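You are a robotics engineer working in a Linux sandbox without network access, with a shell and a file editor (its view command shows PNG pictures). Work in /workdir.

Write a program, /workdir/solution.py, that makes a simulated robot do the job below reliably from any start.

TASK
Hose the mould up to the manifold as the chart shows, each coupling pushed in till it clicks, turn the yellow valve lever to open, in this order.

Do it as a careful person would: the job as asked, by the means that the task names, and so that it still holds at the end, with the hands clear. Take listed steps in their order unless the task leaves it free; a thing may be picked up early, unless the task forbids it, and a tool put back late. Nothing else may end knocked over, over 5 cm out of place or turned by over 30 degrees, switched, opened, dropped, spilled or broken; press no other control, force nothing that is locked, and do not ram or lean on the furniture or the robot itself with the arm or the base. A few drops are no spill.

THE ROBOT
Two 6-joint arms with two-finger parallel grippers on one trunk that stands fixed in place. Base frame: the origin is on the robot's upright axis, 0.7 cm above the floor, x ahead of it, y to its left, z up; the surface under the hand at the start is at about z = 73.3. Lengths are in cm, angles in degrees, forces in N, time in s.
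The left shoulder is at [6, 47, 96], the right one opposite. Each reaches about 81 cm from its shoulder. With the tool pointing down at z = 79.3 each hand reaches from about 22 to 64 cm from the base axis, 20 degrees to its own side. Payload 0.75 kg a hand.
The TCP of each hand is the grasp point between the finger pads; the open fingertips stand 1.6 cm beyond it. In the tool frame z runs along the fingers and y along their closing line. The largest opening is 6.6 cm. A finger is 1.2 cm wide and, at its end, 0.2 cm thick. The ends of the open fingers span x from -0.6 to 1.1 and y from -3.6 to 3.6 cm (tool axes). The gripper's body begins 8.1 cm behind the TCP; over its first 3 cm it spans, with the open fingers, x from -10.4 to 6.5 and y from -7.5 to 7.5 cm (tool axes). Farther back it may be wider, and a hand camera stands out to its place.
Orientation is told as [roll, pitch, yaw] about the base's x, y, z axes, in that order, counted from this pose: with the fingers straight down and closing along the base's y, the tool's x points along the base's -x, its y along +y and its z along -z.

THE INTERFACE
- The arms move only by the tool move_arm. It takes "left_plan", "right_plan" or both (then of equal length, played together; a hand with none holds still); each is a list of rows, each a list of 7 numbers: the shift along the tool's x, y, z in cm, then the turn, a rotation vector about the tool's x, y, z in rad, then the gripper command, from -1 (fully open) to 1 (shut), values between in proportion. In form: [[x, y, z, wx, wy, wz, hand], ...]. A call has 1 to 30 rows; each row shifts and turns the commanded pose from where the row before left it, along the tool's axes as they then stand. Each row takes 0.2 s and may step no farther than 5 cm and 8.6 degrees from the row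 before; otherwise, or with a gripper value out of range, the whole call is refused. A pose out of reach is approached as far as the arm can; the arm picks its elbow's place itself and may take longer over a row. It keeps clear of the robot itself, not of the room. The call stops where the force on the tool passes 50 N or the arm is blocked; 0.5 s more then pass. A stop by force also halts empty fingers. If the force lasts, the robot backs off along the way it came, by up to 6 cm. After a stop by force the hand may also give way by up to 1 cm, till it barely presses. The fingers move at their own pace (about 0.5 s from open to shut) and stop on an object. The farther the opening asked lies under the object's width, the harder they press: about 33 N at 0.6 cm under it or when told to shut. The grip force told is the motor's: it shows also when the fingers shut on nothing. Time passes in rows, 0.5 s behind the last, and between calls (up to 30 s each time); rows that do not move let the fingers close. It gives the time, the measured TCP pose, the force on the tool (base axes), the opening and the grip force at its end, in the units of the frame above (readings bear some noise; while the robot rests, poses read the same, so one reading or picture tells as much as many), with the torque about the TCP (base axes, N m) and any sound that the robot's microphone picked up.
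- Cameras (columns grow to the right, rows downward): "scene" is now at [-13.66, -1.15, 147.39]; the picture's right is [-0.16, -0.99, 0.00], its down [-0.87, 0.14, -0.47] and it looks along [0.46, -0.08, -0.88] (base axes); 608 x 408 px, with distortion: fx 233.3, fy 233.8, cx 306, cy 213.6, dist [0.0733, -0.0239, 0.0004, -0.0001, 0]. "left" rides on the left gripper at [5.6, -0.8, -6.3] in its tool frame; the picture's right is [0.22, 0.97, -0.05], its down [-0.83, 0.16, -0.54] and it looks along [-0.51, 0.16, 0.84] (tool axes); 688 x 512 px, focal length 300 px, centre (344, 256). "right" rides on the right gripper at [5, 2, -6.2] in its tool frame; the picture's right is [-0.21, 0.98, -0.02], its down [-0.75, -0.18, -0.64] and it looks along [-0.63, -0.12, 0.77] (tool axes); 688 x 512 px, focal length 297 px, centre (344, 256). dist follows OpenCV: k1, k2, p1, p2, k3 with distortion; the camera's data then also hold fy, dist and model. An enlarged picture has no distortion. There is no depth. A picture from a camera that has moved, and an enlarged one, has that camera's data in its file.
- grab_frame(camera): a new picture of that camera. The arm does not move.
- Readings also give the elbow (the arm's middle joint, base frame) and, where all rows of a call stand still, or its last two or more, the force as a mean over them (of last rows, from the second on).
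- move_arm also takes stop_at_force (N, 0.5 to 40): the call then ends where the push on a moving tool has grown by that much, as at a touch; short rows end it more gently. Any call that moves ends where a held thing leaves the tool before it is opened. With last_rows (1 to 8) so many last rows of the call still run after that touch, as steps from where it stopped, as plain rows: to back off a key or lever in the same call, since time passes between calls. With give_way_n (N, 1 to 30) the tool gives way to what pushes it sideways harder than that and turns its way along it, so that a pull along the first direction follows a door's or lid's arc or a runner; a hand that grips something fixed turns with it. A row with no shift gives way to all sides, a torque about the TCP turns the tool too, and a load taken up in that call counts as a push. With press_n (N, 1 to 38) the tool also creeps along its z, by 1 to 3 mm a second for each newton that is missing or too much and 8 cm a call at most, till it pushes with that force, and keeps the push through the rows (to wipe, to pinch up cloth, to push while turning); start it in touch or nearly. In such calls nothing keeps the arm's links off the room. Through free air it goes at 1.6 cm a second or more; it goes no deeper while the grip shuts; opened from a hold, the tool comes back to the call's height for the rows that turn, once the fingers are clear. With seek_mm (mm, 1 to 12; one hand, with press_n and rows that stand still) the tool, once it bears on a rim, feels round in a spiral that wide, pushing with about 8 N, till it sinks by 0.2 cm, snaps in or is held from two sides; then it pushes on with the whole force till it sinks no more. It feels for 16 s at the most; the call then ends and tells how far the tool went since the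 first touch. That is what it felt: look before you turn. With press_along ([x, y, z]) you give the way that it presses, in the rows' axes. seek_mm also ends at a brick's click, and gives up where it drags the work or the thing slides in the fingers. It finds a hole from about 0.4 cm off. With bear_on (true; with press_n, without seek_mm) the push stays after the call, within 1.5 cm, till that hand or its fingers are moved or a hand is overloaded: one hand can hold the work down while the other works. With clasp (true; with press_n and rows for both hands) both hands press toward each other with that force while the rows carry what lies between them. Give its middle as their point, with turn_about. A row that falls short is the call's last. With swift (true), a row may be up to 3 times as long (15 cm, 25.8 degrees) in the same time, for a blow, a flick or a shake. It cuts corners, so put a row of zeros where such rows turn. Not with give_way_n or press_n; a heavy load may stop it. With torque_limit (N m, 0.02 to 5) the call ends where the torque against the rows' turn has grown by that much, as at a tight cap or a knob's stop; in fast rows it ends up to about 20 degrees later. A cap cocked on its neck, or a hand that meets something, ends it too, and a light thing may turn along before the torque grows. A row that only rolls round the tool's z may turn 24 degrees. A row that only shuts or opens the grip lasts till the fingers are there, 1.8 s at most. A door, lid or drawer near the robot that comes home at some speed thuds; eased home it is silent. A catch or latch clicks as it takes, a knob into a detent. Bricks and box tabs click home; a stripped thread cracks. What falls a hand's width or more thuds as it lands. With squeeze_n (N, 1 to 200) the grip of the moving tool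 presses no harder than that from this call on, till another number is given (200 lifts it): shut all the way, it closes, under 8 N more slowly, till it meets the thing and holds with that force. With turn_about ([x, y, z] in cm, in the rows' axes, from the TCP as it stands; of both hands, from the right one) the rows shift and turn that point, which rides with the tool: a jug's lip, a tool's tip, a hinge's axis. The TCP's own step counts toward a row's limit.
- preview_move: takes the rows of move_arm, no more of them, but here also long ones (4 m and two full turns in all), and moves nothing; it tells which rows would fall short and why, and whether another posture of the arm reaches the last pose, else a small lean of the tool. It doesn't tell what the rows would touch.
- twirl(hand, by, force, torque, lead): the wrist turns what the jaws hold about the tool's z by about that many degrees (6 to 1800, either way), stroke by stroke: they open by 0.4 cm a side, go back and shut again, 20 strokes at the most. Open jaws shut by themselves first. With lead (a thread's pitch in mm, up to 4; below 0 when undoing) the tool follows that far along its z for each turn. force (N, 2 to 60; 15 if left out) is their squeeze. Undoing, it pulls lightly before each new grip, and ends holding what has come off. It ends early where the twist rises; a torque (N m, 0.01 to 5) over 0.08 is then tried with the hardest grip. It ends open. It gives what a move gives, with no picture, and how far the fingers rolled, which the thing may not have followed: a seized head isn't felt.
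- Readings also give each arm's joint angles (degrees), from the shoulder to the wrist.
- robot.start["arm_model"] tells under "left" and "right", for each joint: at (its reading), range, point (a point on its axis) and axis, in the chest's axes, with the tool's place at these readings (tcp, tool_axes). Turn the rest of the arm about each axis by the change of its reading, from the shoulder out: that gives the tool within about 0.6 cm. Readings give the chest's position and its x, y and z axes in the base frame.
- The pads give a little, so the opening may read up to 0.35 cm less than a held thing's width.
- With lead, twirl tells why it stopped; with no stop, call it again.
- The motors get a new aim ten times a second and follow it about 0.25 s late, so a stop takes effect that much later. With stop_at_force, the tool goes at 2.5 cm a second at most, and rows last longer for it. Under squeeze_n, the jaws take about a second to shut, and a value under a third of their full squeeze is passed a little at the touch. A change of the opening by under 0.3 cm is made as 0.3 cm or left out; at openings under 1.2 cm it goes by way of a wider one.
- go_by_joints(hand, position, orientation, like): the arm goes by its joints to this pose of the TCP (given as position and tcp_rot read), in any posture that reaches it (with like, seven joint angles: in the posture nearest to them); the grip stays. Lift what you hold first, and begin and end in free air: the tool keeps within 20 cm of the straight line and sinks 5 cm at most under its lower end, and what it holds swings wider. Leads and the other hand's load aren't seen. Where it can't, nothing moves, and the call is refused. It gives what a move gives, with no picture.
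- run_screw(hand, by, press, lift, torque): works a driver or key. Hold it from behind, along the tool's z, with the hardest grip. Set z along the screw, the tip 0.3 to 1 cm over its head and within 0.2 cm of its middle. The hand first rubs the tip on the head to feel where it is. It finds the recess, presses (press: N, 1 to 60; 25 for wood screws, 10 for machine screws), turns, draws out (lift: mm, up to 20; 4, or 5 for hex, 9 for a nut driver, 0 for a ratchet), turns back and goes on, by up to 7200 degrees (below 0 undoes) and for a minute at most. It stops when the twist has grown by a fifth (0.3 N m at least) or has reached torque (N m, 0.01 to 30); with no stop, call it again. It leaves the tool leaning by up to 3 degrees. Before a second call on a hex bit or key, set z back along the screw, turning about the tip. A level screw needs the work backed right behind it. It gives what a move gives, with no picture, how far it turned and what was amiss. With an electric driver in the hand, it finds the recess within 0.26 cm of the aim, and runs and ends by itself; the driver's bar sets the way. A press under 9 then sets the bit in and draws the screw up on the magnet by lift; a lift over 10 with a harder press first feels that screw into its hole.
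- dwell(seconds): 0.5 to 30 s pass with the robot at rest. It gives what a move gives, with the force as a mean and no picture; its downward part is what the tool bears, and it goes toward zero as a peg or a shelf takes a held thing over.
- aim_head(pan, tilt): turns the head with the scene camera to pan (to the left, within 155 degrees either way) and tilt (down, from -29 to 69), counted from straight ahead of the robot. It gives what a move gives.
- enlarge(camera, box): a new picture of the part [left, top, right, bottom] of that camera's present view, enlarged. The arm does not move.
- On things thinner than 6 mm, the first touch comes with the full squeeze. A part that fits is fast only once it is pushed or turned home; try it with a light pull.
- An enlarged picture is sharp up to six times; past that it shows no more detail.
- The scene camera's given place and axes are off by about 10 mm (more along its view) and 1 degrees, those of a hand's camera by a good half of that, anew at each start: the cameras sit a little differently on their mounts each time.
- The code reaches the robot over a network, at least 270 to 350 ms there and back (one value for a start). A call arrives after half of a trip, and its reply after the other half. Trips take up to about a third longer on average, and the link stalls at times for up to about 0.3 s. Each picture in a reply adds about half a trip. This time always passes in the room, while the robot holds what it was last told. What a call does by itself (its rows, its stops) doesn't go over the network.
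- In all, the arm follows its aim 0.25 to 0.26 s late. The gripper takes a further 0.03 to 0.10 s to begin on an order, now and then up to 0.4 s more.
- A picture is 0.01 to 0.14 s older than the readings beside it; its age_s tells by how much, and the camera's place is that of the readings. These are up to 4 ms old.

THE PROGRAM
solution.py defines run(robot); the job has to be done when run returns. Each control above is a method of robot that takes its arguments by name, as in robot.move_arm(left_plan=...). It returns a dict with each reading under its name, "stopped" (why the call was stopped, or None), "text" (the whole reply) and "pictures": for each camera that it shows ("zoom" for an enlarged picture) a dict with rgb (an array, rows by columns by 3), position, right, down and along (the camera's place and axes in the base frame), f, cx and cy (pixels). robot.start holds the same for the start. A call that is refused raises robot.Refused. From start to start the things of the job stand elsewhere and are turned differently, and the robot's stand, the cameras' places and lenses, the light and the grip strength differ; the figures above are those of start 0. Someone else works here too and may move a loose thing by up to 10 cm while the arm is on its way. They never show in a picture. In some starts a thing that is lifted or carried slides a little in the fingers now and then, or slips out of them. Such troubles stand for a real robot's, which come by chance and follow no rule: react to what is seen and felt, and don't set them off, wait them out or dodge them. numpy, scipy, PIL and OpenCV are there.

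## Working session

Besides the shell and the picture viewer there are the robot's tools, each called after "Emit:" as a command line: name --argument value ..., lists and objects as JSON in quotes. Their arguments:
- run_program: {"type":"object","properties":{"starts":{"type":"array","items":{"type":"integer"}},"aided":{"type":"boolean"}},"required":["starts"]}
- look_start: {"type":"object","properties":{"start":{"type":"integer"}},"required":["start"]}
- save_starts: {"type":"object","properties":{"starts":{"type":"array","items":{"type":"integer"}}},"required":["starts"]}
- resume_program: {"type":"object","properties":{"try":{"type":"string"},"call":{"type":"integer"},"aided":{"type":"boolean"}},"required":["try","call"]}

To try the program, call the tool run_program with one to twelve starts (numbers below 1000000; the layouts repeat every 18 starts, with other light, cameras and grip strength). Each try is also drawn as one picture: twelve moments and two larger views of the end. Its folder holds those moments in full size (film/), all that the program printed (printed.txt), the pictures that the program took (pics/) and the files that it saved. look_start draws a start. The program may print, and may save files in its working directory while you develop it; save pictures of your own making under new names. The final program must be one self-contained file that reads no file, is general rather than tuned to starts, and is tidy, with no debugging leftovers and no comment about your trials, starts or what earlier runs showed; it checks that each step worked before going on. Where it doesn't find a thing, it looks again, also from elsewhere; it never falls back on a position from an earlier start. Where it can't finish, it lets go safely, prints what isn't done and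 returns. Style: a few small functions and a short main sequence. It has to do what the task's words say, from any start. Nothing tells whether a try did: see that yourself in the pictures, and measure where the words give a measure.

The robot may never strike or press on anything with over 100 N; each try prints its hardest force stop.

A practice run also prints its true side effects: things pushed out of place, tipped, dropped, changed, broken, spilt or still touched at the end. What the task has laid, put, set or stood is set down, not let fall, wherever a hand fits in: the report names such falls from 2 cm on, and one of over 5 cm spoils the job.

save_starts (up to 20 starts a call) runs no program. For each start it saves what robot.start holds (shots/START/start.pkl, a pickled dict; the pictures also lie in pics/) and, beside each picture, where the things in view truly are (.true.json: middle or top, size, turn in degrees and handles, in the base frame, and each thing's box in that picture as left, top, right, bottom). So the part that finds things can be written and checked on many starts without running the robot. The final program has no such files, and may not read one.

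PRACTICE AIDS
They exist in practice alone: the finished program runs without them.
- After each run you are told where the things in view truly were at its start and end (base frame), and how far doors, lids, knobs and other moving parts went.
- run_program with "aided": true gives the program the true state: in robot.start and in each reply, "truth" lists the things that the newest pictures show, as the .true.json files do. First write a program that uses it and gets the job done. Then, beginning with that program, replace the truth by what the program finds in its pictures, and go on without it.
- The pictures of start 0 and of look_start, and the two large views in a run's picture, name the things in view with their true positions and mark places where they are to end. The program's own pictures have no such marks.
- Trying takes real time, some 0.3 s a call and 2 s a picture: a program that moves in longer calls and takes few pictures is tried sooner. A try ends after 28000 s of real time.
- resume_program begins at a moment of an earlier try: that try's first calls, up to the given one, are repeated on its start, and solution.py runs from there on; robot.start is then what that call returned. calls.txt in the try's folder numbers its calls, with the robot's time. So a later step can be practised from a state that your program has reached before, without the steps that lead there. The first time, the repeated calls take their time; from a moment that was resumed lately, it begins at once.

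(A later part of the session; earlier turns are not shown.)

```bash
cd /workdir && cat src/a_geom.py src/b_view.py src/c_models.py src/d_find.py
```

```text
"""Hose the mould up to the manifold as the chart shows, then open the valve.

Lengths are in cm, poses are 4x4 matrices. A block's frame lies in the middle of its
row of ports, with x into the ports and z up. A coupling's frame lies in the middle
of its sleeve, with x toward its tip.
"""
from collections import namedtuple
from contextlib import suppress
from functools import partial
from itertools import chain, combinations, product
from operator import itemgetter

import cv2
import numpy as np
from numpy.linalg import inv, norm
from scipy import ndimage
from scipy.optimize import least_squares
from scipy.sparse.csgraph import dijkstra
from scipy.spatial import KDTree
from scipy.spatial.transform import Rotation


class Failed(Exception):
    """A step did not work."""


class Stopped(Failed):
    """A move ended early."""


# ---------------------------------------------------------------- geometry

FLAT = np.array([1, 1, 0])


def frame(position=(0, 0, 0), roll=0, pitch=0, yaw=0):
    pose = np.eye(4)
    pose[:3, :3] = Rotation.from_euler("xyz", [roll, pitch, yaw], degrees=True).as_matrix()
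    pose[:3, 3] = position
    return pose


def twist(step):
    """The pose made of a shift and a rotation vector."""
    pose = np.eye(4)
    pose[:3, :3] = cv2.Rodrigues(np.asarray(step[3:], float))[0]
    pose[:3, 3] = step[:3]
    return pose


def untwist(pose):
    return np.r_[pose[:3, 3], Rotation.from_matrix(pose[:3, :3]).as_rotvec()]


def steps(poses):
    return np.array([untwist(inv(before) @ after) for before, after in zip(poses, poses[1:])])


def place(pose, points):
    return np.asarray(points, float) @ pose[:3, :3].T + pose[:3, 3]


def raised(pose, height):
    return frame((0, 0, height)) @ pose


def unit(vectors):
    return vectors / (norm(vectors, axis=-1, keepdims=True) + 1e-9)


def distance(points, others):
    """How far each point is from the nearest of the others."""
    return KDTree(np.reshape(others, (-1, 3))).query(points)[0]


def heading(pose):
    return np.degrees(np.arctan2(pose[1, 0], pose[0, 0]))


def wrap(degrees):
    return (degrees + 180) % 360 - 180


def pointing(position, axis):
    """The frame at `position` with x along `axis` and y level."""
    x, y, z = unit(np.asarray(axis, float))
    return frame(position, 0, -np.degrees(np.arcsin(z)), np.degrees(np.arctan2(y, x)))


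# ---------------------------------------------------------------- pictures

CHANNELS = {"brass": (0.3, 0.7, -1), "red": (1, -1, 0), "blue": (-1, 0, 1),
            "white": (0.3, 0.5, 0.2), "black": (-0.3, -0.5, -0.2)}

# Points on a thing's edges, the directions along and out of them, and the colour inside.
Outline = namedtuple("Outline", "points along outward colours")


class View:
    """A white-balanced picture with the pose of its camera."""

    def __init__(self, picture):
        rgb = np.asarray(picture["rgb"], np.float32)
        sample = rgb[::4, ::4].reshape(-1, 3)
        sample = sample[(sample.min(1) > 55) & (sample.max(1) < 245)]
        sample = sample[np.ptp(sample, axis=1) < 0.3 * sample.max(1)]
        if len(sample) > 100:
            rgb = rgb / np.median(sample / sample.mean(1, keepdims=True), axis=0)
        self.rgb = rgb
        self.size = np.array(rgb.shape[1::-1])
        self.hidden = np.zeros(rgb.shape[:2], np.uint8)
        self.f, self.centre = picture["f"], np.array([picture["cx"], picture["cy"]])
        self.pose = np.eye(4)
        self.pose[:3] = np.transpose([picture[k] for k in ("right", "down", "along", "position")])

    def project(self, points):
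        local = (np.asarray(points) - self.pose[:3, 3]) @ self.pose[:3, :3]
        return local[..., :2] / np.maximum(local[..., 2:], 0.1) * self.f + self.centre - 0.5

    def rays(self, pixels):
        flat = (np.asarray(pixels) + 0.5 - self.centre) / self.f
        return unit(np.concatenate([flat, np.ones_like(flat[..., :1])], -1) @ self.pose[:3, :3].T)

    def on_level(self, pixels, z):
        rays = self.rays(pixels)
        return self.pose[:3, 3] + rays * (z - self.pose[2, 3]) / np.minimum(rays[..., 2:], -1e-3)

    def scale(self, point):
        """Pixels to the cm at that point."""
        return self.f / max((point - self.pose[:3, 3]) @ self.pose[:3, 2], 1)

    def shows(self, pixels, margin=2):
        return np.all((pixels > margin) & (pixels < self.size - 1 - margin), axis=-1)

    def hide(self, points):
        """Leave out the part of the picture that a body with these corners covers."""
        self.hide_pixels(self.project(points))

    def hide_pixels(self, corners):
        cv2.fillConvexPoly(self.hidden, cv2.convexHull(np.int32(corners)), 1)

    def sample(self, pixels, image=None):
        image = self.rgb if image is None else image
        if image.ndim == 3:
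            return np.stack([self.sample(pixels, image[..., i]) for i in range(3)], -1)
        return ndimage.map_coordinates(image, [pixels[..., 1], pixels[..., 0]], order=1,
                                       mode="nearest")


def join(outlines):
    return Outline(*(np.concatenate(field) for field in zip(*outlines)))


def circle(middle, radius, colour, outward=1, axes=(1, 2), count=28):
    turn = np.linspace(0, 2 * np.pi, count, endpoint=False)
    plane = np.eye(3)[list(axes)]
    spokes = np.c_[np.cos(turn), np.sin(turn)] @ plane
    along = np.c_[-np.sin(turn), np.cos(turn)] @ plane
    return Outline(middle + radius * spokes, along, outward * spokes, np.full(count, colour))


def line(start, end, outward, colour, count=8):
    along = np.subtract(end, start)
    return Outline(start + np.linspace(0.1, 0.9, count)[:, None] * along,
                   np.tile(unit(along), (count, 1)), np.tile(outward, (count, 1)),
                   np.full(count, colour))


def rectangle(middle, size, colour, axes=(1, 2)):
    a, b = np.eye(3)[list(axes)] * np.reshape(size, (2, 1)) / 2
    return join(line(middle + side - half, middle + side + half, unit(side), colour)
                for side, half in ((a, b), (-a, b), (b, a), (-b, a)))


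def has_colour(rgb, colour):
    red, green, blue = np.moveaxis(rgb, -1, 0)
    top = rgb.max(-1) + 12
    if colour == "brass":
        return (green - blue > 0.2 * top) & (red > green) & (green - blue > 0.8 * (red - green))
    if colour == "red":
        return (red - green > 0.3 * top) & (green - blue < 0.45 * (red - green))
    if colour == "blue":
        return (blue - red > 0.3 * top) & (blue - green > 0.14 * top)
    return np.ptp(rgb, axis=-1) < 0.25 * top


def find_edges(view, pose, outline, reach):
    """Search across the outline; give the points found, their normals and pixels."""
    pixels = view.project(place(pose, outline.points))
    along, outward = (view.project(place(pose, outline.points + 0.02 * way)) - pixels
                      for way in (outline.along, outline.outward))
    normals = unit(along[:, ::-1] * [1, -1])
    normals *= np.sign(np.sum(normals * outward, axis=1, keepdims=True))
    across = np.arange(-np.ceil(reach) - 3, np.ceil(reach) + 3.1, 0.5)
    probes = pixels[:, None] + across[:, None] * normals[:, None]
    rgb = view.sample(probes)
    level = np.einsum("nsc,nc->ns", rgb, np.array([CHANNELS[c] for c in outline.colours]))
    fall = -ndimage.gaussian_filter1d(level, 2, axis=1, order=1, mode="nearest") * 2
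    inside = np.roll(rgb, 4, axis=1)
    fits = (fall >= np.roll(fall, 1, 1)) & (fall > np.roll(fall, -1, 1)) & (abs(across) <= reach)
    fits &= (fall > 1.5 + 0.035 * inside.max(-1)) & (view.sample(probes, view.hidden) == 0)
    for colour in set(outline.colours):
        fits[outline.colours == colour] &= has_colour(inside[outline.colours == colour], colour)
    best = np.argmax(fits * fall * (1 - 0.5 * (across / reach) ** 2), axis=1)
    rows = np.flatnonzero(fits.any(1) & view.shows(pixels, 4))
    before, peak, after = (fall[rows, best[rows] + k] for k in (-1, 0, 1))
    offset = across[best[rows]] + 0.25 * (before - after) / (before - 2 * peak + after)
    return rows, normals[rows], pixels[rows] + offset[:, None] * normals[rows]


def fit(view, pose, outline, reach, slack):
    """Move `pose` till the outline lies on the picture's edges.

    `outline` may be a function of the camera's place in the thing's frame; `reach` is how
    far the search begins, and `slack` how far (cm, degrees) each freedom may be off
    `pose`. Gives the pose and, for each outline point in sight, whether an edge lies on it.
    """
    prior, step = pose, np.zeros(6)
    stiffness = 4 / np.r_[slack[:3], np.radians(slack[3:])] ** 2
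    first = max(2.0, reach * view.scale(pose[:3, 3]))
    for span in [*np.geomspace(first, 2, 6), 2]:
        edges = outline(place(inv(pose), view.pose[:3, 3])) if callable(outline) else outline
        rows, normals, pixels = find_edges(view, pose, edges, span)

        def misses(step):
            shown = view.project(place(prior @ twist(step), edges.points[rows]))
            return np.sum((shown - pixels) * normals, axis=1)

        slope = np.transpose([misses(step + d) - misses(step) for d in 1e-4 * np.eye(6)]) * 1e4
        for _ in range(6):
            miss = misses(step)
            weighted = slope.T / ((0.3 * span) ** 2 + miss ** 2)
            step = step - np.linalg.solve(weighted @ slope + np.diag(stiffness),
                                          weighted @ miss + stiffness * step)
        pose = prior @ twist(step)
    hits = np.zeros(len(edges.points), bool)
    hits[rows] = abs(misses(step)) < 1.2
    return pose, hits[view.sample(view.project(place(pose, edges.points)), view.hidden) == 0]


# ---------------------------------------------------------------- shapes of the things

PORT_HEIGHT = 5.5
SLEEVE_RADIUS = 0.9
SLEEVE = list(product((-0.6, 0, 0.6), (-0.55, 0, 0.55), [0]))
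COLLAR, TIP = 1.73, 2.99
EXIT = (-3.93, 0, 0)  # where the hose leaves a plugged coupling, in the port's frame
LONGEST_HOSE = 43
NARROWEST_LOOP = 15  # an end that is laid down nearer to its hose's port springs away
# Cylinders (from, to, radius, colour): tip, collar, sleeve, ferrule and hose.
COUPLING = [(COLLAR, TIP, 0.41, "brass"), (1.24, COLLAR, 0.805, "brass"),
            (-1.24, 1.24, SLEEVE_RADIUS, None), (-2.2, -1.24, 0.6, "white"),
            (-4.2, -2.2, 0.45, "white")]
# Left to right, as on the chart: the block of each port and its y there.
PORTS = {"RETURN": ("manifold", 3.2), "FLOW": ("manifold", -3.2), "1": ("mould", 8.4),
         "2": ("mould", 2.8), "3": ("mould", -2.8), "4": ("mould", -8.4)}
# Each block as boxes between two corners: body, valve stem and shut lever; body and top plate.
SOLIDS = {"manifold": [((0, -6.2, -6), (5.5, 6.2, 2.3)), ((1.9, -4, 0), (3.5, 0, 4.2)),
                       ((2, -1.1, 0), (3.4, 4.5, 5.3))],
          "mould": [((0, -11.5, -6), (14, 11.5, 2.1)), ((2.8, -13, -6), (15, 13, 4.7))]}

# Spots are (point, look, weight) and serve the coarse search; the outline serves the fit.
Shape = namedtuple("Shape", "spots outline")


def ring(y):
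    return join([circle((0, y, 0), 1.048, "brass"), circle((0, y, 0), 0.753, "brass", -1),
                 circle((0, y, 0), 0.478, "black")])


def mould_shape():
    spots, edges = [((8.5, 0, 5.1), "light", -0.5)], []
    for y in (PORTS[name][1] for name in "1234"):
        spots += [((1.44, y, 2.04), "light", 1), ((0, y, -2.8), "light", 1), ((0, y, 0), "ring", 1)]
        edges += [ring(y), rectangle((0, y, -2.8), (2.02, 1.83), "white"),
                  rectangle((1.44, y, 2.04), (1.84, 2.02), "white", (0, 1))]
    spots += [((1.44, y, 2.04), "light", -1) for y in (-5.6, 0, 5.6)]
    for radius, weight in ((1.9, 0.4), (4.2, -0.4)):
        disc = circle((8.5, 0, 5.1), radius, "white", axes=(0, 1), count=6)
        spots += [(point, "light", weight) for point in disc.points]
    return Shape(spots, join(edges))


def manifold_shape():
    spots, edges = [((2.7, y, 4.6), "brass", 1.5) for y in (0.7, 2, 3.3)], []
    spots += [((2.7, -3.2, 3), "ring", 1), ((1, 3.8, 2.1), "light", 1)]
    for y, colour in ((3.2, "red"), (-3.2, "blue")):
        spots += [((0, y + side, -2.8), colour, 1) for side in (-1.7, 0, 1.7)]
        spots += [((0, y, 0), "ring", 1)]
        edges += [ring(y), rectangle((0, y, -2.81), (5.4, 1.61), colour)]
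    return Shape(spots, join(edges))


def finger(width, side, ups):
    """Corners of a finger at that opening, so many cm up from its tip, in the hand's frame."""
    return [(x, side * (width / 2 + y), up - 1.4) for up in ups
            for x in (-0.95 - 0.21 * up, 0.07 + 0.35 * up)
            for y in (0.1 * up - 0.01, 0.22 + min(0.43 * up, 2.6))]


def fingers_shape():
    """The ends of the wide open fingers, in the hand's frame."""
    edges = []
    for side in (-1, 1):
        front, back = (0.05, 3.29 * side, -1.37), (-0.93, 3.29 * side, -1.37)
        edges += [line(front, (1.1, 3.575 * side, 1.63), (1, 0, 0), "black", 15),
                  line(back, front, (0, 0, -1), "black", 9),
                  line((-0.93, 3.49 * side, -1.37), (-1.34, 4.35 * side, 0.63), (-1, 0, 0),
                       "black", 15)]
    edges = join(edges)
    spots = [(point - 0.25 * sign * out, "dark", sign) for sign in (-1, 1)
             for point, out in zip(edges.points[::3], edges.outward[::3])]
    return Shape(spots, edges)


SHAPES = {"mould": mould_shape(), "manifold": manifold_shape(), "fingers": fingers_shape()}


def entry(eye, points, part):
    """How far on the way from `eye` to each point a part is met (1 at the point)."""
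    start, end, radius, _ = part
    way = points - eye
    a = np.sum(way[:, 1:] ** 2, axis=1) + 1e-9
    b = way[:, 1:] @ eye[1:]
    root = b * b - a * (eye[1:] @ eye[1:] - radius ** 2)
    ends = np.sort((np.array([start, end]) - eye[0]) / (way[:, :1] + 1e-9))
    first = np.maximum((-b - np.sqrt(abs(root))) / a, ends[:, 0])
    last = np.minimum((-b + np.sqrt(abs(root))) / a, ends[:, 1])
    return np.where((root > 0) & (first < last), first, np.inf)


def coupling_outline(colour, eye):
    """The edges of a coupling that show from `eye`."""
    parts = [(*part[:3], part[3] or colour) for part in COUPLING]
    seen = []
    for part in parts[:-2]:
        start, end, radius, shade = part
        edges = []
        for side in (-1, 1):
            turn = np.arctan2(eye[2], eye[1]) + side * np.arccos(min(radius / norm(eye[1:]), 1))
            out = np.array([0, np.cos(turn), np.sin(turn)])
            edges.append(line(radius * out + (start, 0, 0), radius * out + (end, 0, 0), out, shade,
                              3 + int(4 * (end - start))))
            x = end if side > 0 else start
            rim = circle((x, 0, 0), radius, shade, count=24)
            near = rim.outward @ eye > radius
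            rim.outward[near] = (side, 0, 0)
            edges.append([field[near != (side * (eye[0] - x) > 0)] for field in rim])
        edges = join(edges)
        clear = np.ones(len(edges.points), bool)
        for other in parts:
            if other is not part:
                met = entry(eye, edges.points + 0.03 * edges.outward, other)
                clear &= np.isinf(met) if other[3] == shade else met > 0.99
        seen.append([field[clear] for field in edges])
    return join(seen)


# ---------------------------------------------------------------- finding things

BENCH_MIDDLE = np.array([52.0, 0, 79])
SEEN_FROM = 27  # nearer than that, the robot's own front may hide the bench from the head
SPACING = 0.43  # of the points along a traced hose


def blur(image, sigma):
    return cv2.GaussianBlur(image.astype(np.float32), (0, 0), sigma)


def look_map(view, look, sigma):
    """How much each part of the picture has that look, up to 1."""
    brightness = view.rgb.max(-1)
    if look == "light":
        level = np.log(view.rgb.min(-1) + 40)
        return np.clip((blur(level, sigma) - blur(level, 4 * sigma)) * 4, -0.3, 1)
    if look == "ring":
        return np.interp(look_map(view, "brass", sigma), [0, 0.15, 0.45, 0.7], [0, 1, 1, 0])
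    if look == "dark":
        return blur(brightness < 0.62 * np.percentile(brightness, 75), sigma)
    match = has_colour(blur(view.rgb, 0.7), look)
    if look == "black":
        around = ndimage.grey_closing(blur(view.rgb[..., 1], sigma), int(25 * sigma) + 1)
        match = match * np.interp((blur(brightness, sigma) + 5) / (around + 5), [0.4, 0.85], [1, 0])
    return blur(match, sigma)


def grid(*spans):
    """All combinations of steps; a span is (half width, step)."""
    ticks = [np.arange(-round(half / step), round(half / step) + 1) * step for half, step in spans]
    return np.stack(np.meshgrid(*ticks, indexing="ij"), -1).reshape(-1, len(spans))


def search(view, spots, maps, places, yaws):
    """The level pose, out of these places and yaws, where the spots look most as they should."""
    best = -np.inf, None
    for yaw in yaws:
        score = np.zeros(len(places))
        turn = frame(yaw=yaw)
        for point, look, weight in spots:
            pixels = np.rint(view.project(places + place(turn, point))).astype(int)
            shown = view.shows(pixels, 0)
            score[shown] += weight * maps[look][pixels[shown, 1], pixels[shown, 0]]
        if score.max() > best[0]:
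            best = score.max(), frame(places[score.argmax()], yaw=yaw)
    return best


def coarse_pose(view, shape, places, yaws, grain=0.5):
    sigma = grain * view.scale(places.mean(0))
    maps = {look: look_map(view, look, sigma) * (view.hidden == 0)
            for look in {spot[1] for spot in shape.spots}}
    return search(view, shape.spots, maps, places, yaws)[1]


def find_block(view, name, guess, span, tilt):
    """The pose of the mould or manifold near `guess`, or None."""
    shape = SHAPES[name]
    places = guess[:3, 3] + grid((span, 0.4), (span, 0.4), (span, 1)) @ view.pose[:3, :3].T
    pose = coarse_pose(view, shape, places, heading(guess) + np.arange(-9, 10, 3))
    outline = shape.outline
    if name == "mould" and unit(place(inv(pose), view.pose[:3, 3]))[0] > -0.25:
        outline = Outline(*(field[outline.points[:, 0] > 0.1] for field in outline))
    pose, hits = fit(view, pose, outline, 0.6, (3, 3, 3, tilt, tilt, 6))
    return pose if hits.mean() > 0.42 else None


def find_camera_mount(view):
    """The true pose of a hand's camera, given a view of its open fingers in the hand's frame."""
    shape = SHAPES["fingers"]
    places = grid((1.4, 0.1), (1.4, 0.1), (2.6, 0.2)) @ view.pose[:3, :3].T
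    pose = coarse_pose(view, shape, places, [0], grain=0.08)
    pose, hits = fit(view, pose, shape.outline, 0.25, (2, 2, 2, 0.4, 0.4, 0.4))
    return inv(pose) @ view.pose if hits.mean() > 0.8 else None


def read_chart(view):
    """The ports of each hose, from the colour of the line under each dot. Hides the chart."""
    brass = has_colour(blur(view.rgb, 0.7), "brass")
    _, _, stats, dots = cv2.connectedComponentsWithStats(brass.astype(np.uint8))
    width, height, area = stats[:, 2:].T
    dots = dots[(area > 12) & (area > 0.5 * width * height) & (width < 2 * height) & (width < 40)]
    dots = dots[np.argsort(dots[:, 0])]
    for first, last in combinations(dots, 2):
        along = last - first
        down = along[::-1] * [-1, 1]
        u, v = np.array([along, down]) @ (dots - first).T / (along @ along)
        row = dots[(abs(v) < 0.012) & (abs(u - 0.5) < 0.51)]
        if len(row) != len(PORTS):
            continue
        chart = {"blue": [], "black": [], "red": []}
        for port, dot in zip(PORTS, row):
            rgb = view.sample(dot + 0.06 * down + np.linspace(-0.04, 0.04, 41)[:, None] * along)
            ink = rgb[rgb.min(1).argmin()]
            chart[next((c for c in ("red", "blue") if has_colour(ink, c)), "black")].append(port)
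        if all(len(ports) == 2 for ports in chart.values()):
            view.hide_pixels(first + ((0.5, 0.05) + grid((0.6, 0.6), (0.35, 0.35))) @ [along, down])
            return chart
    return None


def blobs(mask, least):
    _, _, stats, middles = cv2.connectedComponentsWithStats(mask.astype(np.uint8))
    return middles[1:][stats[1:, 4] >= least]


def middle_line(points, start, bridge):
    """The longest line through these points near `start`, in order from there to its far end."""
    near = KDTree(points).query_ball_point(np.unique(np.round(points), axis=0), 1.2)
    points = np.array([points[rows].mean(0) for rows in near if len(rows) > 12] or [start])
    gaps = norm(points[:, None] - points, axis=2)
    vanishing = points[:, 0] < SEEN_FROM
    along = dijkstra(gaps ** 1.5 * (gaps < np.where(np.outer(vanishing, vanishing), 20, bridge)))
    far = norm(points - start, axis=1)
    along = along[np.argmax(np.isfinite(along) @ np.maximum(40 - far, 1) - far)]
    return points[np.argsort(along)[:np.isfinite(along).sum()]]


def fit_coupling(view, colour, guesses, reach, slack):
    """The best fit from these guesses: the share of its outline that shows, and its pose."""
    best = -1, None
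    for guess in guesses:
        if best[0] < 0.75:
            pose, hits = fit(view, guess, partial(coupling_outline, colour), reach, slack)
            coloured = has_colour(view.sample(view.project(place(pose, SLEEVE))), colour)
            score = hits.sum() / max(len(hits), 55) * (coloured.mean() > 0.3)
            if score > best[0] + 0.08:
                best = score, pose
    return best


def find_couplings(view, colour, height, leeway):
    """The couplings of that colour that lie about level near that height, the clearest first."""
    spots = [(point, colour, 1 / 9) for point in SLEEVE]
    spots += [((0, y, 0), colour, -0.15) for y in (-1.5, 1.5)]
    spots += [((x, 0, z), "brass", 0.35) for x, z in ((1.55, 0.75), (2.2, 0.3), (2.7, 0.1))]
    spots += [((-1.9, 0, 0.55), colour, -0.2), ((-3, 0, 0), colour, 0.2), ((0, 0, 0), "brass", -1)]
    eye = view.pose[:3, 3]
    scale = view.f / (1.25 * (eye[2] - height))
    maps = {look: look_map(view, look, 0.12 * scale) for look in (colour, "brass")}
    tips = view.on_level(blobs(maps["brass"] > 0.4, 0.1 * scale ** 2), height)
    found = []
    for tip in tips[norm(tips - eye, axis=1) < 2.4 * (eye[2] - height)]:
        places = tip + grid((3, 0.25), (3, 0.25), (0, 1))
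        score, pose = search(view, spots, maps, places, range(0, 360, 12))
        if score > 1:
            guesses = [pose @ frame((0, -yaw / 25, 0), yaw=yaw) for yaw in (0, -12, 12, -24, 24)]
            score, pose = fit_coupling(view, colour, guesses, 0.4, (5, 5, leeway, 0.1, 15, 20))
            filled = view.sample(view.project(place(pose, SLEEVE)), maps[colour]).mean()
            if score > 0.6 and filled > 0.4:
                found.append((score, pose))
    found = [pose for _, pose in sorted(found, key=itemgetter(0), reverse=True)]
    return [pose for i, pose in enumerate(found)
            if all(norm(pose[:3, 3] - other[:3, 3]) > 1.5 for other in found[:i])]
```

```bash
cd /workdir && cat src/e_arm.py src/f_bench.py src/g_plan.py
```

```text
# ---------------------------------------------------------------- the arms

OPEN = 6.6
BODY = 18.5  # the robot's own front
# Corners of the hand's rail and bracket, and of its camera in the camera's frame.
PALM = [*product((-2.8, 2.8), (-7.5, -5, -2, 2, 5, 7.5), [8.1]),
        *product((6.5, 10.4), (-2.2, 2.2), [9.6])]
CAMERA = list(product((-1, 1), (-1, 1), (-2, 0)))
JOINT_RANGES = np.array([[-120, -40, 18, -85, 10, -168], [120, 78.5, 152, 85, 120, 168]])
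STIFFNESS = np.array([7000, 30000, 30000, 7500, 15000, 1000])  # of the joints, N cm a radian
SLACK = np.radians([0.4, 2.2, 1.4, 0.8, 1.2, 0.8])  # what a joint's command loses in turning back
MOST_LAG = np.radians(6.7)  # a joint that lags much more counts as blocked


def about_y(angle):
    c, s = np.cos(angle), np.sin(angle)
    return np.array([[c, 0, s], [0, 1, 0], [-s, 0, c]])


def about_z(angle):
    c, s = np.cos(angle), np.sin(angle)
    return np.array([[c, -s, 0], [s, c, 0], [0, 0, 1]])


class Arm:
    """One arm. Its hand's frame lies at the TCP: x away from the camera, z up the fingers."""

    def __init__(self, robot, side):
        self.robot, self.side, self.reply = robot, side, robot.start
        model = robot.start["arm_model"][side]
        points = np.array(model["point"])
        self.shoulder = points[1] + robot.start["chest position"]
        self.links = norm(np.diff([points[1], points[3], points[5], model["tcp"]], axis=0), axis=1)
        self.home = frame((27, np.sign(self.shoulder[1]) * 52, 108))
        self.offsets = np.zeros(6)  # true joint angles less the motors' angles
        self.aim, self.jaws = self.pose(), OPEN
        self.given_mount = inv(self.aim) @ View(robot.start["pictures"][side]).pose
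        self.mount = self.given_mount
        self.lead = np.zeros(6)  # how far the command has to run ahead of the hand
        self.sounds = []

    def __getitem__(self, reading):
        return self.reply[f"{self.side}_{reading}"]

    def angles(self):
        return self.joints(frame(self["position"], *self["tcp_rot"])) + self.offsets

    def pose(self):
        return self.pose_at(self.angles())

    def joints(self, pose):
        """The joint angles for that pose, or for the nearest one that the arm stretches to."""
        upper, fore, hand = self.links
        wrist = pose[:3, 3] + hand * pose[:3, 2] - self.shoulder
        bend = (wrist @ wrist - upper ** 2 - fore ** 2) / (2 * upper * fore)
        elbow = np.arccos(np.clip(bend, -1, np.cos(np.radians(JOINT_RANGES[0, 2] - 1))))
        shoulder = np.arccos(unit(wrist)[2]) - np.angle(upper + fore * np.exp(1j * elbow))
        waist = np.arctan2(wrist[1], wrist[0])
        rest = (about_z(waist) @ about_y(shoulder + elbow)).T @ pose[:3, :3] * [-1, 1, -1]
        way = np.copysign(1, rest[0, 2])
        return np.array([waist, shoulder, elbow, np.arctan2(way * rest[1, 2], way * rest[0, 2]),
                         way * np.arccos(rest[2, 2]),
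                         np.arctan2(way * rest[2, 1], -way * rest[2, 0])])

    def pose_at(self, joints):
        upper = about_z(joints[0]) @ about_y(joints[1])
        fore = upper @ about_y(joints[2])
        hand = fore @ about_z(joints[3]) @ about_y(joints[4]) @ about_z(joints[5])
        pose = np.eye(4)
        pose[:3, :3] = hand * [-1, 1, -1]
        pose[:3, 3] = self.shoulder + self.links @ [upper[:, 2], fore[:, 2], hand[:, 2]]
        return pose

    def spare(self, pose):
        """Degrees left before a joint leaves its useful range; below 0 out of reach."""
        return np.min((np.degrees(self.joints(pose)) - JOINT_RANGES) * [[1], [-1]])

    def corners(self, width):
        """Points on the outside of the hand at that opening, in the hand's frame."""
        fingers = finger(width, 1, range(8)) + finger(width, -1, range(8))
        return np.r_[fingers, PALM, place(self.mount, CAMERA)]

    def within_reach(self, pose):
        ahead = max(0, BODY - place(pose, self.corners(0))[:, 0].min())
        return self.pose_at(self.joints(frame((ahead, 0, 0)) @ pose))

    def path(self, start, goal, count):
        """Poses along the straight line, turned as the joints would turn them."""
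        poses = [self.pose_at(joints)
                 for joints in np.linspace(self.joints(start), self.joints(goal), count + 1)]
        for pose, position in zip(poses, np.linspace(start[:3, 3], goal[:3, 3], count + 1)):
            pose[:3, 3] = position
        return [start, *map(self.within_reach, poses[1:])]

    def move(self, *poses, step=3.0, rest=1, **guard):
        """Lead the commanded pose through these poses, by so many cm a row."""
        rows = []
        for pose in poses:
            pose = self.pose_at(self.joints(pose) - self.offsets)
            sizes = norm(steps(self.path(self.aim, pose, 8)).reshape(-1, 2, 3), axis=2) * [8, 190]
            path = self.path(self.aim, pose, int(sizes.max() / step) + 1)
            rows += list(steps(path))
            self.aim = path[-1]
        rows = [[*map(float, row * np.tile([-1, 1, -1], 2)), float(1 - 2 * self.jaws / OPEN)]
                for row in rows + [np.zeros(6)] * rest]
        for i in range(0, len(rows), 30):
            self.reply = self.robot.move_arm(**{f"{self.side}_plan": rows[i:i + 30]}, **guard)
            if self.reply.get("heard"):
                self.sounds.append(self.reply["heard"])
                note('heard', self.reply["heard"])  #DEV
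            self.check_arrival()

    def check_arrival(self):
        if self.reply["stopped"] or "out of reach" in self.reply["text"]:
            note('STOP', [v for k, v in self.reply.items() if k == 'stopped' or 'reach' in k])  #DEV
            self.aim = frame(self["position"], *self["tcp_rot"])
            raise Stopped(f"the {self.side} arm was stopped")

    def swing(self, pose):
        """Go by the joints. This also sets the commanded pose anew."""
        self.reply = self.robot.go_by_joints(
            hand=self.side, position=pose[:3, 3].tolist(),
            orientation=Rotation.from_matrix(pose[:3, :3]).as_euler("xyz", degrees=True).tolist(),
            like=np.degrees(np.insert(self.joints(pose), 2, 0)).tolist())
        self.aim = pose
        self.check_arrival()

    def go_home(self):
        """Leave the head camera's view."""
        try:
            self.swing(self.home)
        except self.robot.Refused:
            self.move(self.home)
            self.swing(self.home)

    def ease(self, *poses, learn=0.0, **guard):
        """Glide through near poses, and learn that share of the miss at the last. Gives the miss.

        The joints stick and jump in small moves, but trail an even move always alike.
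        """
        self.move(*(pose @ twist(self.lead) for pose in poses), step=0.6, **guard)
        miss = untwist(inv(poses[-1]) @ self.pose())
        self.lead = self.lead - learn * miss
        return miss

    def feel(self, pose, learn=0.0):
        """Glide to that pose, unless something resists."""
        push = unit((self.pose() - pose)[:3, 3]) @ self["wrist_force"]
        return self.ease(pose, learn=learn, stop_at_force=float(np.clip(28 - push, 18, 40)))

    def press(self, pose, point, force, step=0.6):
        """Command the joints so far past `pose` that the hand exerts that force at `point`."""
        joints = self.joints(pose @ twist(self.lead))
        local = place(inv(self.pose_at(joints)), point)
        levers = [(place(self.pose_at(joints + d), local) - point) * 1e4 for d in 1e-4 * np.eye(6)]
        ahead = joints + levers @ force / STIFFNESS - self.angles()
        self.move(self.pose_at(self.angles() + ahead.clip(-MOST_LAG, MOST_LAG)), step=step)

    def grip(self, width):
        self.jaws = width
        self.move()

    def look(self, point=None, width=None):
        """The camera's view, or its enlarged view of so many cm around a point."""
        camera = self.pose() @ self.mount
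        view = take_view(self.robot, self.side, camera, point, width)
        view.pose = camera
        for side in (-1, 1):
            if self.jaws or side * self.mount[1, 3] > self["opening"] / 2:
                view.hide(place(self.pose(), finger(self["opening"], side, (0, 5))))
        return view


def take_view(robot, name, camera=None, point=None, width=None):
    if point is None:
        return View(robot.grab_frame(camera=name)["pictures"][name])
    lens = View(robot.start["pictures"][name])
    lens.pose = camera
    half = lens.size / 2 * np.clip(width * lens.scale(point) / lens.size[0], 1 / 6, 0.95)
    middle = np.clip(lens.project(point), half, lens.size - half)
    box = [int(edge) for edge in np.r_[middle - half, middle + half]]
    return View(robot.enlarge(camera=name, box=box)["pictures"]["zoom"])


# ---------------------------------------------------------------- the bench

class Bench:
    """What is known of the work, in one frame that both arms and the head camera share."""

    def __init__(self, robot):
        self.robot = robot
        self.arms = [Arm(robot, "left"), Arm(robot, "right")]
        self.blocks, self.hoses, self.chart, self.plugged = {}, {}, None, set()
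        self.clicks = {}  # the push at which the coupling that is now in each port has clicked
        self.tugged = []  # the places that hoses have been drawn to
        self.head, self.head_fix = None, np.eye(4)

    def aim_head(self, pan, tilt):
        self.robot.aim_head(pan=pan, tilt=tilt)
        self.head = take_view(self.robot, "scene").pose

    def look(self, point, width):
        camera = self.head @ self.head_fix
        view = take_view(self.robot, "scene", camera, np.asarray(point, float), width)
        view.pose = camera
        return view

    def port(self, name):
        block, y = PORTS[name]
        return self.blocks[block] @ frame((0, y, 0))

    def colour(self, name):
        return next(colour for colour, names in self.chart.items() if name in names)

    def anchors(self, colour):
        """Where that hose leaves the ports that it is plugged into."""
        return [place(self.port(name), EXIT) for name in self.chart[colour] if name in self.plugged]

    def top(self):
        return self.blocks["manifold"][2, 3] - PORT_HEIGHT


def first_found(what, attempts):
    for found in attempts:
        if found is not None:
            return found
    raise Failed(f"{what} was not found")


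def find_block_anywhere(bench, view, name):
    """Look closely at the likeliest places of a block in this view of the head camera."""
    places = BENCH_MIDDLE + grid((28, 0.7), (45, 0.7), (0, 1))
    for _ in range(3):
        guess = coarse_pose(view, SHAPES[name], places, range(-115, 116, 5), grain=0.6)
        pose = find_block(bench.look(guess[:3, 3], 40), name, guess, 1, 1)
        if pose is not None:
            view.hide(place(pose, [spot[0] for spot in SHAPES[name].spots]))
            return pose
        places = places[norm(places - guess[:3, 3], axis=1) > 4]
    return None


def overviews(bench):
    for pan, tilt, y, width in ((-4, 52, 5, 125), (15, 45, 25, 90), (-10, 48, -10, 90),
                                (0, 50, 0, 150)):
        bench.aim_head(pan, tilt)
        yield bench.look(BENCH_MIDDLE + (3, y, 0), width)


def finger_views(arm):
    for yaw in (0, 25, -25, 50, -50):
        arm.move(frame((32, arm.home[1, 3] * 0.55, 100), yaw=yaw), rest=2)
        view = take_view(arm.robot, arm.side)
        view.pose = arm.given_mount
        yield view


def viewpoints(arm, block, count):
    """Widely different poses, well above the work, from which the hand sees a block's ports."""
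    poses = []
    for yaw, tilt, roll, far in product((0, -20, 20, -40, 40), (32, 22, 0), (0, -20, 20), (27, 34)):
        down = np.radians(tilt + 42 if tilt else 40)
        lens = arm.mount[:3, 3] * (1, 0 if tilt else -2, 1)
        target = lens + far * np.array([np.cos(down), 0, -np.sin(down)])
        pose = frame(block[:3, 3], roll, -tilt, heading(block) + yaw) @ frame(-target)
        if arm.spare(pose) > 5 and pose[2, 3] > block[2, 3] + 10 and 28 < pose[0, 3] < 56:
            poses.append(pose)
    chosen = poses[:1]
    while 0 < len(chosen) < min(count, len(poses)):
        chosen.append(max(poses, key=lambda p: min(norm(p[:3, :3] - q[:3, :3]) for q in chosen)))
    return sorted(chosen, key=heading)


def solve_offsets(bench, sightings):
    """Fit the arms' joint offsets and the blocks' level poses to what the hands have seen."""
    seen = dict(bench.blocks)

    def misfit(x):
        for arm, offsets in zip(bench.arms, x[:12].reshape(2, 6)):
            arm.offsets = np.radians(offsets)
        for (name, pose), step in zip(seen.items(), x[12:].reshape(2, 4)):
            bench.blocks[name] = frame(pose[:3, 3] + step[:3], yaw=heading(pose) + step[3])
        errors = [untwist(inv(bench.blocks[name]) @ arm.pose_at(angles + arm.offsets) @ relative)
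                  for arm, angles, name, relative in sightings]
        misfit.e = np.array(errors)  #DEV
        return np.r_[np.ravel(errors / np.repeat([0.12, 0.01], 3)),
                     x / np.r_[[0.7, 0.7, 0.7, 3, 3, 3] * 2, [5] * 8]]

    misfit(least_squares(misfit, np.zeros(20), loss="soft_l1", f_scale=2).x)
    note('calib', len(sightings), np.sqrt((misfit.e**2).mean(0))*[1,1,1,57,57,57], *[np.degrees(a.offsets) for a in bench.arms], *bench.blocks.values())  #DEV
    return seen


def align_head(bench, view, seen):
    """Correct the head camera's pose so that it sees the blocks where the hands do."""
    def pixels(blocks):
        points = [place(blocks[name], SHAPES[name].outline.points[::9]) for name in seen]
        return view.project(np.concatenate(points)).ravel()

    def misfit(step):
        view.pose = bench.head @ twist(step)
        return np.r_[(pixels(bench.blocks) - wanted) / 0.5, step / np.repeat([1.5, 0.015], 3)]

    view.pose = bench.head
    wanted = pixels(seen)
    bench.head_fix = twist(least_squares(misfit, np.zeros(6)).x)
    note('head', bench.head_fix)  #DEV


def survey(bench):
    """Read the chart, find the blocks, and calibrate cameras and arms on them."""
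    for arm in bench.arms:
        arm.mount = first_found("a finger", map(find_camera_mount, finger_views(arm)))
        arm.go_home()
    for view in overviews(bench):
        bench.chart = read_chart(view) or bench.chart
        bench.blocks = {name: find_block_anywhere(bench, view, name) for name in SOLIDS}
        if all(found is not None for found in (bench.chart, *bench.blocks.values())):
            break
    else:
        raise Failed("the chart, the mould or the manifold was not found")
    sightings = []
    for arm in bench.arms:
        for name, block in bench.blocks.items():
            for pose in viewpoints(arm, block, 4):
                arm.move(pose, rest=3)
                found = find_block(arm.look(block[:3, 3], 36), name, block, 5, 8)
                note('sight', arm.side, name, arm.pose(), found)  #DEV
                if found is not None:
                    sightings.append((arm, arm.angles(), name, inv(arm.pose()) @ found))
        arm.move(raised(arm.pose(), 8), rest=0)
        arm.go_home()
        if sum(sighting[0] is arm for sighting in sightings) < 2:
            raise Failed(f"the {arm.side} hand does not see the ports")
    align_head(bench, view, solve_offsets(bench, sightings))


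# ---------------------------------------------------------------- room and reach

# How far the hand may lean back over the hose, and how well it then sees both tip and port.
TILTS = {-2: 0.55, 4: 0.7, 10: 0.85, 16: 1, 22: 0.85, 28: 0.3}
GRIPS = {tilt: frame((-0.4, 0, -0.85), pitch=tilt) for tilt in TILTS}  # a coupling in the hand
STRADDLE = 3.3  # the opening that passes over a sleeve

Way = namedtuple("Way", "comfort arm grip")


def clearances(bench, points):
    """How far these points are from the blocks and the plugged couplings."""
    solids = [(bench.blocks[name], *box, 0) for name in SOLIDS for box in SOLIDS[name]]
    solids += [(bench.port(name), (-6, 0, 0), (0, 0, 0), SLEEVE_RADIUS) for name in bench.plugged]
    least = np.inf
    for pose, low, high, rounding in solids:
        local = place(inv(pose), points)
        least = np.minimum(least, norm(local - np.clip(local, low, high), axis=-1) - rounding)
    return least


def comfort(bench, arm, pose):
    """Up to 1 where the hand has room and reach to spare, below 0 where it can't go."""
    points = place(pose, arm.corners(STRADDLE))
    room = min(clearances(bench, points).min(), points[:, 0].min() - BODY)
    return min(arm.spare(pose) / 25, 2.5 * (room - 0.2), 1)


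def lane(bench, name):
    """The length and the bend (degrees a cm) of a run-up to that port with room for the hose."""
    def room(choice):
        length, bend = choice
        start = bench.port(name) @ frame(yaw=bend * (length + 0.6)) @ frame((-length - TIP, 0, 0))
        return min(clearances(bench, place(start, [(-2.2, 0, 0), (-4.2, 0, 0)])).min(), 0.6)

    return max([(3, 0), (1.4, 0), (1.4, 4), (1.4, -4)], key=room)


def at_port(bench, name, roll, grip, depth, aside=0):
    """The hand's pose when the tip is at that depth, in the lane or beside it."""
    skew = lane(bench, name)[1] * (0.6 - depth + 4 * abs(aside))
    return (bench.port(name) @ frame(yaw=skew) @ frame((depth - TIP, 0, 0), roll)
            @ frame((0, aside, 0)) @ inv(grip))


def best_roll(bench, arm, grip, name):
    """The comfort of plugging with this grip, and the sideways lean that gives it."""
    def worst(roll):
        return min(comfort(bench, arm, end @ frame(roll=roll) @ inv(grip))
                   for end in ends) * (1 - abs(roll) / 100)

    ends = [at_port(bench, name, 0, frame(), depth)
            for depth in (-lane(bench, name)[0], TIP - COLLAR)]
    return max((worst(roll), roll) for roll in range(-36, 37, 6))


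def plugging_ways(bench, name):
    """The better ways to reach that port, with their comfort as a share of the best."""
    ways = [Way(best_roll(bench, arm, grip, name)[0] * TILTS[tilt], arm, grip)
            for arm, (tilt, grip) in product(bench.arms, GRIPS.items())]
    best = max(way.comfort for way in ways)
    if best <= 0:
        raise Failed("no hand can get at it")
    return [way._replace(comfort=way.comfort / best) for way in ways if way.comfort > 0.35 * best]


def span(bench, colour):
    """The length of a taut hose between its ports, round the mould's nearer corner if need be."""
    start, end = (place(inv(bench.blocks["mould"]) @ bench.port(name), EXIT)
                  for name in bench.chart[colour])
    corner = np.array([-0.5, np.copysign(12, start[1]), 0])
    hindered = abs(start[1]) > 12 and np.cross(corner - end, start - end)[2] * start[1] < 0
    return norm(start - corner) + norm(end - corner) if hindered else norm(start - end)


def servable(bench, name):
    """Whether a hand and the hose can get to that port; prints why not."""
    colour = bench.colour(name)
    try:
        plugging_ways(bench, name)
        if name == bench.chart[colour][1] and span(bench, colour) > LONGEST_HOSE:
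            raise Failed(f"the {colour} hose is too short for the way the mould stands")
    except Failed as why:
        print(f"Port {name}: {why}.")
        return False
    return True


def plugging_order(bench):
    """The mould's own loop from the right, then the other ports from the left."""
    def turn(name):
        across = any(PORTS[port][0] == "manifold" for port in bench.chart[bench.colour(name)])
        return list(PORTS).index(name) * (1 if across else -1)

    return sorted(PORTS, key=turn)


def carrying_ways(bench):
    """The ways to take hold on the bench; a sideways lean is for tight places only."""
    grips = [(1 - abs(tilt - 22) / 40, grip) for tilt, grip in GRIPS.items()]
    grips += [(0.15, raised(GRIPS[tilt], -0.2) @ frame(roll=roll))
              for tilt, roll in product((4, 22), (-16, 16))]
    return [Way(ease, arm, grip) for arm, (ease, grip) in product(bench.arms, grips)]


def best_way(bench, ways, *ends):
    """The best of these ways for a hand that also has to reach a coupling at these poses."""
    def rated(way):
        rest = min(comfort(bench, way.arm, end @ inv(way.grip)) for end in ends)
        return way._replace(comfort=min(way.comfort, 2 * rest))

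    return max(map(rated, ways), key=itemgetter(0), default=Way(-1, None, None))


def other_hoses(bench, colour):
    return np.concatenate([points for other, points in bench.hoses.items() if other != colour])


def room_at(bench, colour, places, above=0):
    """How far fingers that come down on these places stay from the blocks and the other hoses."""
    others = other_hoses(bench, colour)
    others = others[others[:, 2] > bench.top() + above]
    flare = np.interp(others[:, 2] - bench.top(), [1, 4], [0, 2])
    gaps = norm((places[..., None, :] - others) * FLAT, axis=-1) - flare
    return np.minimum(gaps.min(-1, initial=np.inf), clearances(bench, places) - 1)


def sidestep(bench, colour, end):
    """How far to its left to straddle a coupling, so that no finger lands on a hose beside it."""
    landings = place(end, [(0, 1.8, -0.3), (0, -1.8, -0.3)])
    left, right = distance(landings, other_hoses(bench, colour)).clip(max=1.9)
    return np.clip(left - right, -0.6, 0.6)


def room_later(bench, name, places):
    """The room at these places once the hoses that come before that port's have been hung."""
    order, room = plugging_order(bench), np.inf
    for colour in {bench.colour(port) for port in set(order[:order.index(name)]) - bench.plugged}:
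        if colour != bench.colour(name):
            legs = [place(bench.port(port), np.linspace(0, (-16, 0, 0), 10))
                    for port in bench.chart[colour]]
            room = min(room, np.min(distance(places * FLAT, np.linspace(*legs, 10) * FLAT)) - 1.5)
    return room


def free_spot(bench, name, end):
    """The way to carry that end to a free spot from where a hand gets on to its port; the spot."""
    def merit(spot):
        body = place(spot, [(-3, 0, 0), (0, 0, 0), (2, 0, 0)])
        return (6 * min(*room_at(bench, colour, body), room_later(bench, name, body), 4)
                - norm(body[1] - place(port, (-16, 0, 0))) - 0.7 * norm(body[1] - end[:3, 3]))

    colour, port, onward = bench.colour(name), bench.port(name), plugging_ways(bench, name)
    places = (45, 0, bench.top() + SLEEVE_RADIUS) + grid((18, 1.5), (45, 1.5), (0, 1))
    for anchor in bench.anchors(colour):
        far = distance(places, anchor)
        places = places[(far > NARROWEST_LOOP) & (far < max(norm(place(port, EXIT) - anchor), 24))]
    spots = [frame(point, yaw=np.clip(heading(pointing(point, point - end[:3, 3])), -most, most))
             for point in places for most in (20, 50)]
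    easiest = best_way(bench, carrying_ways(bench), end).comfort
    ways = [way for way in carrying_ways(bench) if way.comfort > 0.35 * easiest]
    for spring, spot in product((2.5, 1, 0), sorted(spots, key=merit, reverse=True)[:700]):
        if all(best_way(bench, onward, spot @ frame((x, y, 0))).comfort > 0.05
               for x, y in ((spring, spring), (spring, -spring), (-spring / 2, 0))):
            way = best_way(bench, ways, end, spot)
            if way.comfort > 0.05:
                return way, spot
    raise Failed("no hand can bring the coupling to a free spot")


def snags(bench, colour, way, poses):
    """Whether the hand's camera would sweep through another hose between these poses."""
    ends = [place(pose @ inv(way.grip) @ way.arm.mount, CAMERA) for pose in poses]
    return distance(np.linspace(*ends, 6), other_hoses(bench, colour)).min() < 1.5


def tug_merits(bench, colour, end, hold, goals):
    """Best are short, untried pulls with room that leave the end free and pointing ahead."""
    leash, trails = norm(end - hold), unit(end - goals)
    ends = goals + leash * trails
    on_the_way = room_at(bench, colour, np.linspace(hold[None], goals, 7), above=1.5).min(0)
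    return (8 * min(room_at(bench, colour, hold), 3) - leash * (2 + leash / 20)
            + np.interp(on_the_way, [-1, 0.5, 3], [-60, 2, 12])
            + 6 * np.minimum(room_at(bench, colour, ends), ends[:, 0] - BODY - 6).clip(max=5)
            + 30 * np.minimum(trails[:, 0], 0.7)
            + distance(goals, end) - 1.3 * distance(goals, hold)
            - 8 * sum(distance(goals, tried) < 4 for tried in bench.tugged[-5:]))


def best_tug(bench, colour, end):
    """The way to draw the end at that place into the open, and the hose's poses in that pull."""
    own, tugs = bench.hoses[colour], []
    pulls = np.concatenate([circle(0, far, "", axes=(0, 1), count=18).points for far in (6, 9, 12)])
    for i in np.flatnonzero((own[:, 2] < bench.top() + 2) & (distance(own, end) > 4))[::2]:
        near = own[distance(own, own[i]) < 2]
        axis = np.linalg.svd(near - near.mean(0))[2][0] * FLAT
        point = np.r_[own[i, :2], bench.top() + 0.7]
        goals = point + pulls
        draws = distance(goals, end) > norm(end - point) + 3
        for anchor in bench.anchors(colour):
            draws &= distance(goals, anchor) < max(norm(point - anchor) + 1, 0.85 * SPACING * i - 3)
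        merits = tug_merits(bench, colour, end, point, goals)
        tugs += [(merit, pointing(point, way), pointing(goal, way))
                 for merit, goal in zip(merits[draws], goals[draws]) for way in (axis, -axis)]
    for _, *poses in sorted(tugs, key=itemgetter(0), reverse=True):
        ways = [way for way in carrying_ways(bench) if not snags(bench, colour, way, poses)]
        way = best_way(bench, ways, *poses)
        if way.comfort > 0.2:
            return way, *poses
    raise Failed(f"no hand can get at the {colour} hose")


def route(bench, arm, colour, goal):
    """Poses that lead a held coupling round the blocks, and round or else over hanging hoses."""
    def lifted(pose, height):
        return raised(pose, bench.top() + height - pose[2, 3])

    def room(poses):
        points = np.concatenate([place(pose, body) for pose in poses])
        return clearances(bench, points).min() if min(map(arm.spare, poses)) > -4 else -1

    def hooks(poses):
        gaps = distance([pose[:3, 3] for pose in poses], loops)
        return gaps.min() < min(2.5, 0.9 * gaps[0])

    def cost(poses):
        places = np.array([pose[:3, 3] for pose in poses])
        low = places[0, 2] < bench.top() + 8
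        gaps = distance(np.linspace(places[::2], places[1:2], 12) * FLAT, loops * FLAT)
        crossing = gaps.min() < min(5, 0.9 * gaps[0].min())
        for anchor in bench.anchors(colour):
            first, middle, last = distance(places, anchor)
            crossing += 3.0 * (middle > max(first, 24 if low else last) + 1)
        return (norm(places[1] - midway[:3, 3]) * (1 if low else 3)
                + crossing * (200 if low else 40))

    start, body = arm.pose(), np.r_[arm.corners(2), [(2.6, 0, -2), (-3, 0, -1), (0, 0, -1.8)]]
    loops = np.reshape([point for other, points in bench.hoses.items() for point in points
                        if len(bench.anchors(other)) == 2], (-1, 3))
    midway = lifted(arm.path(start, goal, 2)[1], 9.3)
    routes = [(lifted(start, z), lifted(frame(aside) @ midway, z), lifted(goal, max(z, 9.3)))
              for z in (3.5, 6.5, 9.3, 11.5, 14.5) for aside in grid((18, 3), (18, 3), (0, 1))]
    for first, via, last in sorted(routes, key=cost):
        needed = np.clip(0.8 * room([first, last]), 0.8, 2.5)
        if room([via]) <= needed:
            continue
        path = arm.path(first, via, 10) + arm.path(via, last, 10)
        if room(path) > needed and not hooks(path):
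            note('route', first[:3, 3], via[:3, 3], last[:3, 3], cost((first, via, last)))  #DEV
            return first, via, last
    raise Failed("there is no way round the blocks")
```

```bash
cd /workdir && grep -n "chain\|wrap(" src/*.py; python su.py 78.326 | cut -c1-200 | head -60
```

```text
src/a_geom.py:10:from itertools import chain, combinations, product
src/a_geom.py:80:def wrap(degrees):
078_start326 @47 shift black l t28 | @69 3 r1.0 t16 F24 | @105 2 r0.8 t22 FAIL is not where it was seen | @129 2 r1.0 t16 h22 FAIL is not where it was seen | @158 TUG black r t16 op0.6 | @172 2 r1.0 t
```

```bash
cd /workdir && python su.py 78.326 | tr '|' '\n'; cat ns.py | head -30
```

```text
078_start326 @47 shift black l t28 
 @69 3 r1.0 t16 F24 
 @105 2 r0.8 t22 FAIL is not where it was seen 
 @129 2 r1.0 t16 h22 FAIL is not where it was seen 
 @158 TUG black r t16 op0.6 
 @172 2 r1.0 t16 h21 F24 
 @206 RET l1.0 t16 F24 
 @240 FLO r0.8 t10 h15 F24 
 @282 1 r1.0 t16 h7 FAIL is not where it was seen 
 @305 1 r1.0 t16 h6 FAIL is not where it was seen 
 @328 TUG blue r t16 op0.61 
 @342 1 r1.0 t16 h8 FAIL is not where it was seen 
 @365 1 r1.0 t16 h8 FAIL is not where it was seen 
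 @388 TUG blue r t22 op0.34 
 @402 TUG blue r t4 op0.58 
 @416 1 r1.0 t16 h3 FAIL is not where it was seen 
 @439 4 r1.0 t16 h10 F24 
 @473 TUG blue r t22 op0.0 
 @490 TUG blue r t10 op0.13 
 @507 TUG blue r t-2 op0.54 
 @521 1 r0.5 t4 h4 F20 
 @556 lever [86, 0]
# nt.py run [from to] : notes
from dev import *
run=runpath(sys.argv[1])
a,b=(int(sys.argv[2]),int(sys.argv[3])) if len(sys.argv)>3 else (0,1e9)
keys=sys.argv[4].split(',') if len(sys.argv)>4 else None
for n in pickle.load(open(run+'/notes.pkl','rb')):
    if a<=n[0]<=b and (keys is None or n[1] in keys): print(' '.join(' '.join(str(six(x) if getattr(x,'shape',0)==(4,4) else round(x,2) if isinstance(x,float) else x).split()) for x in n)[:220])
```

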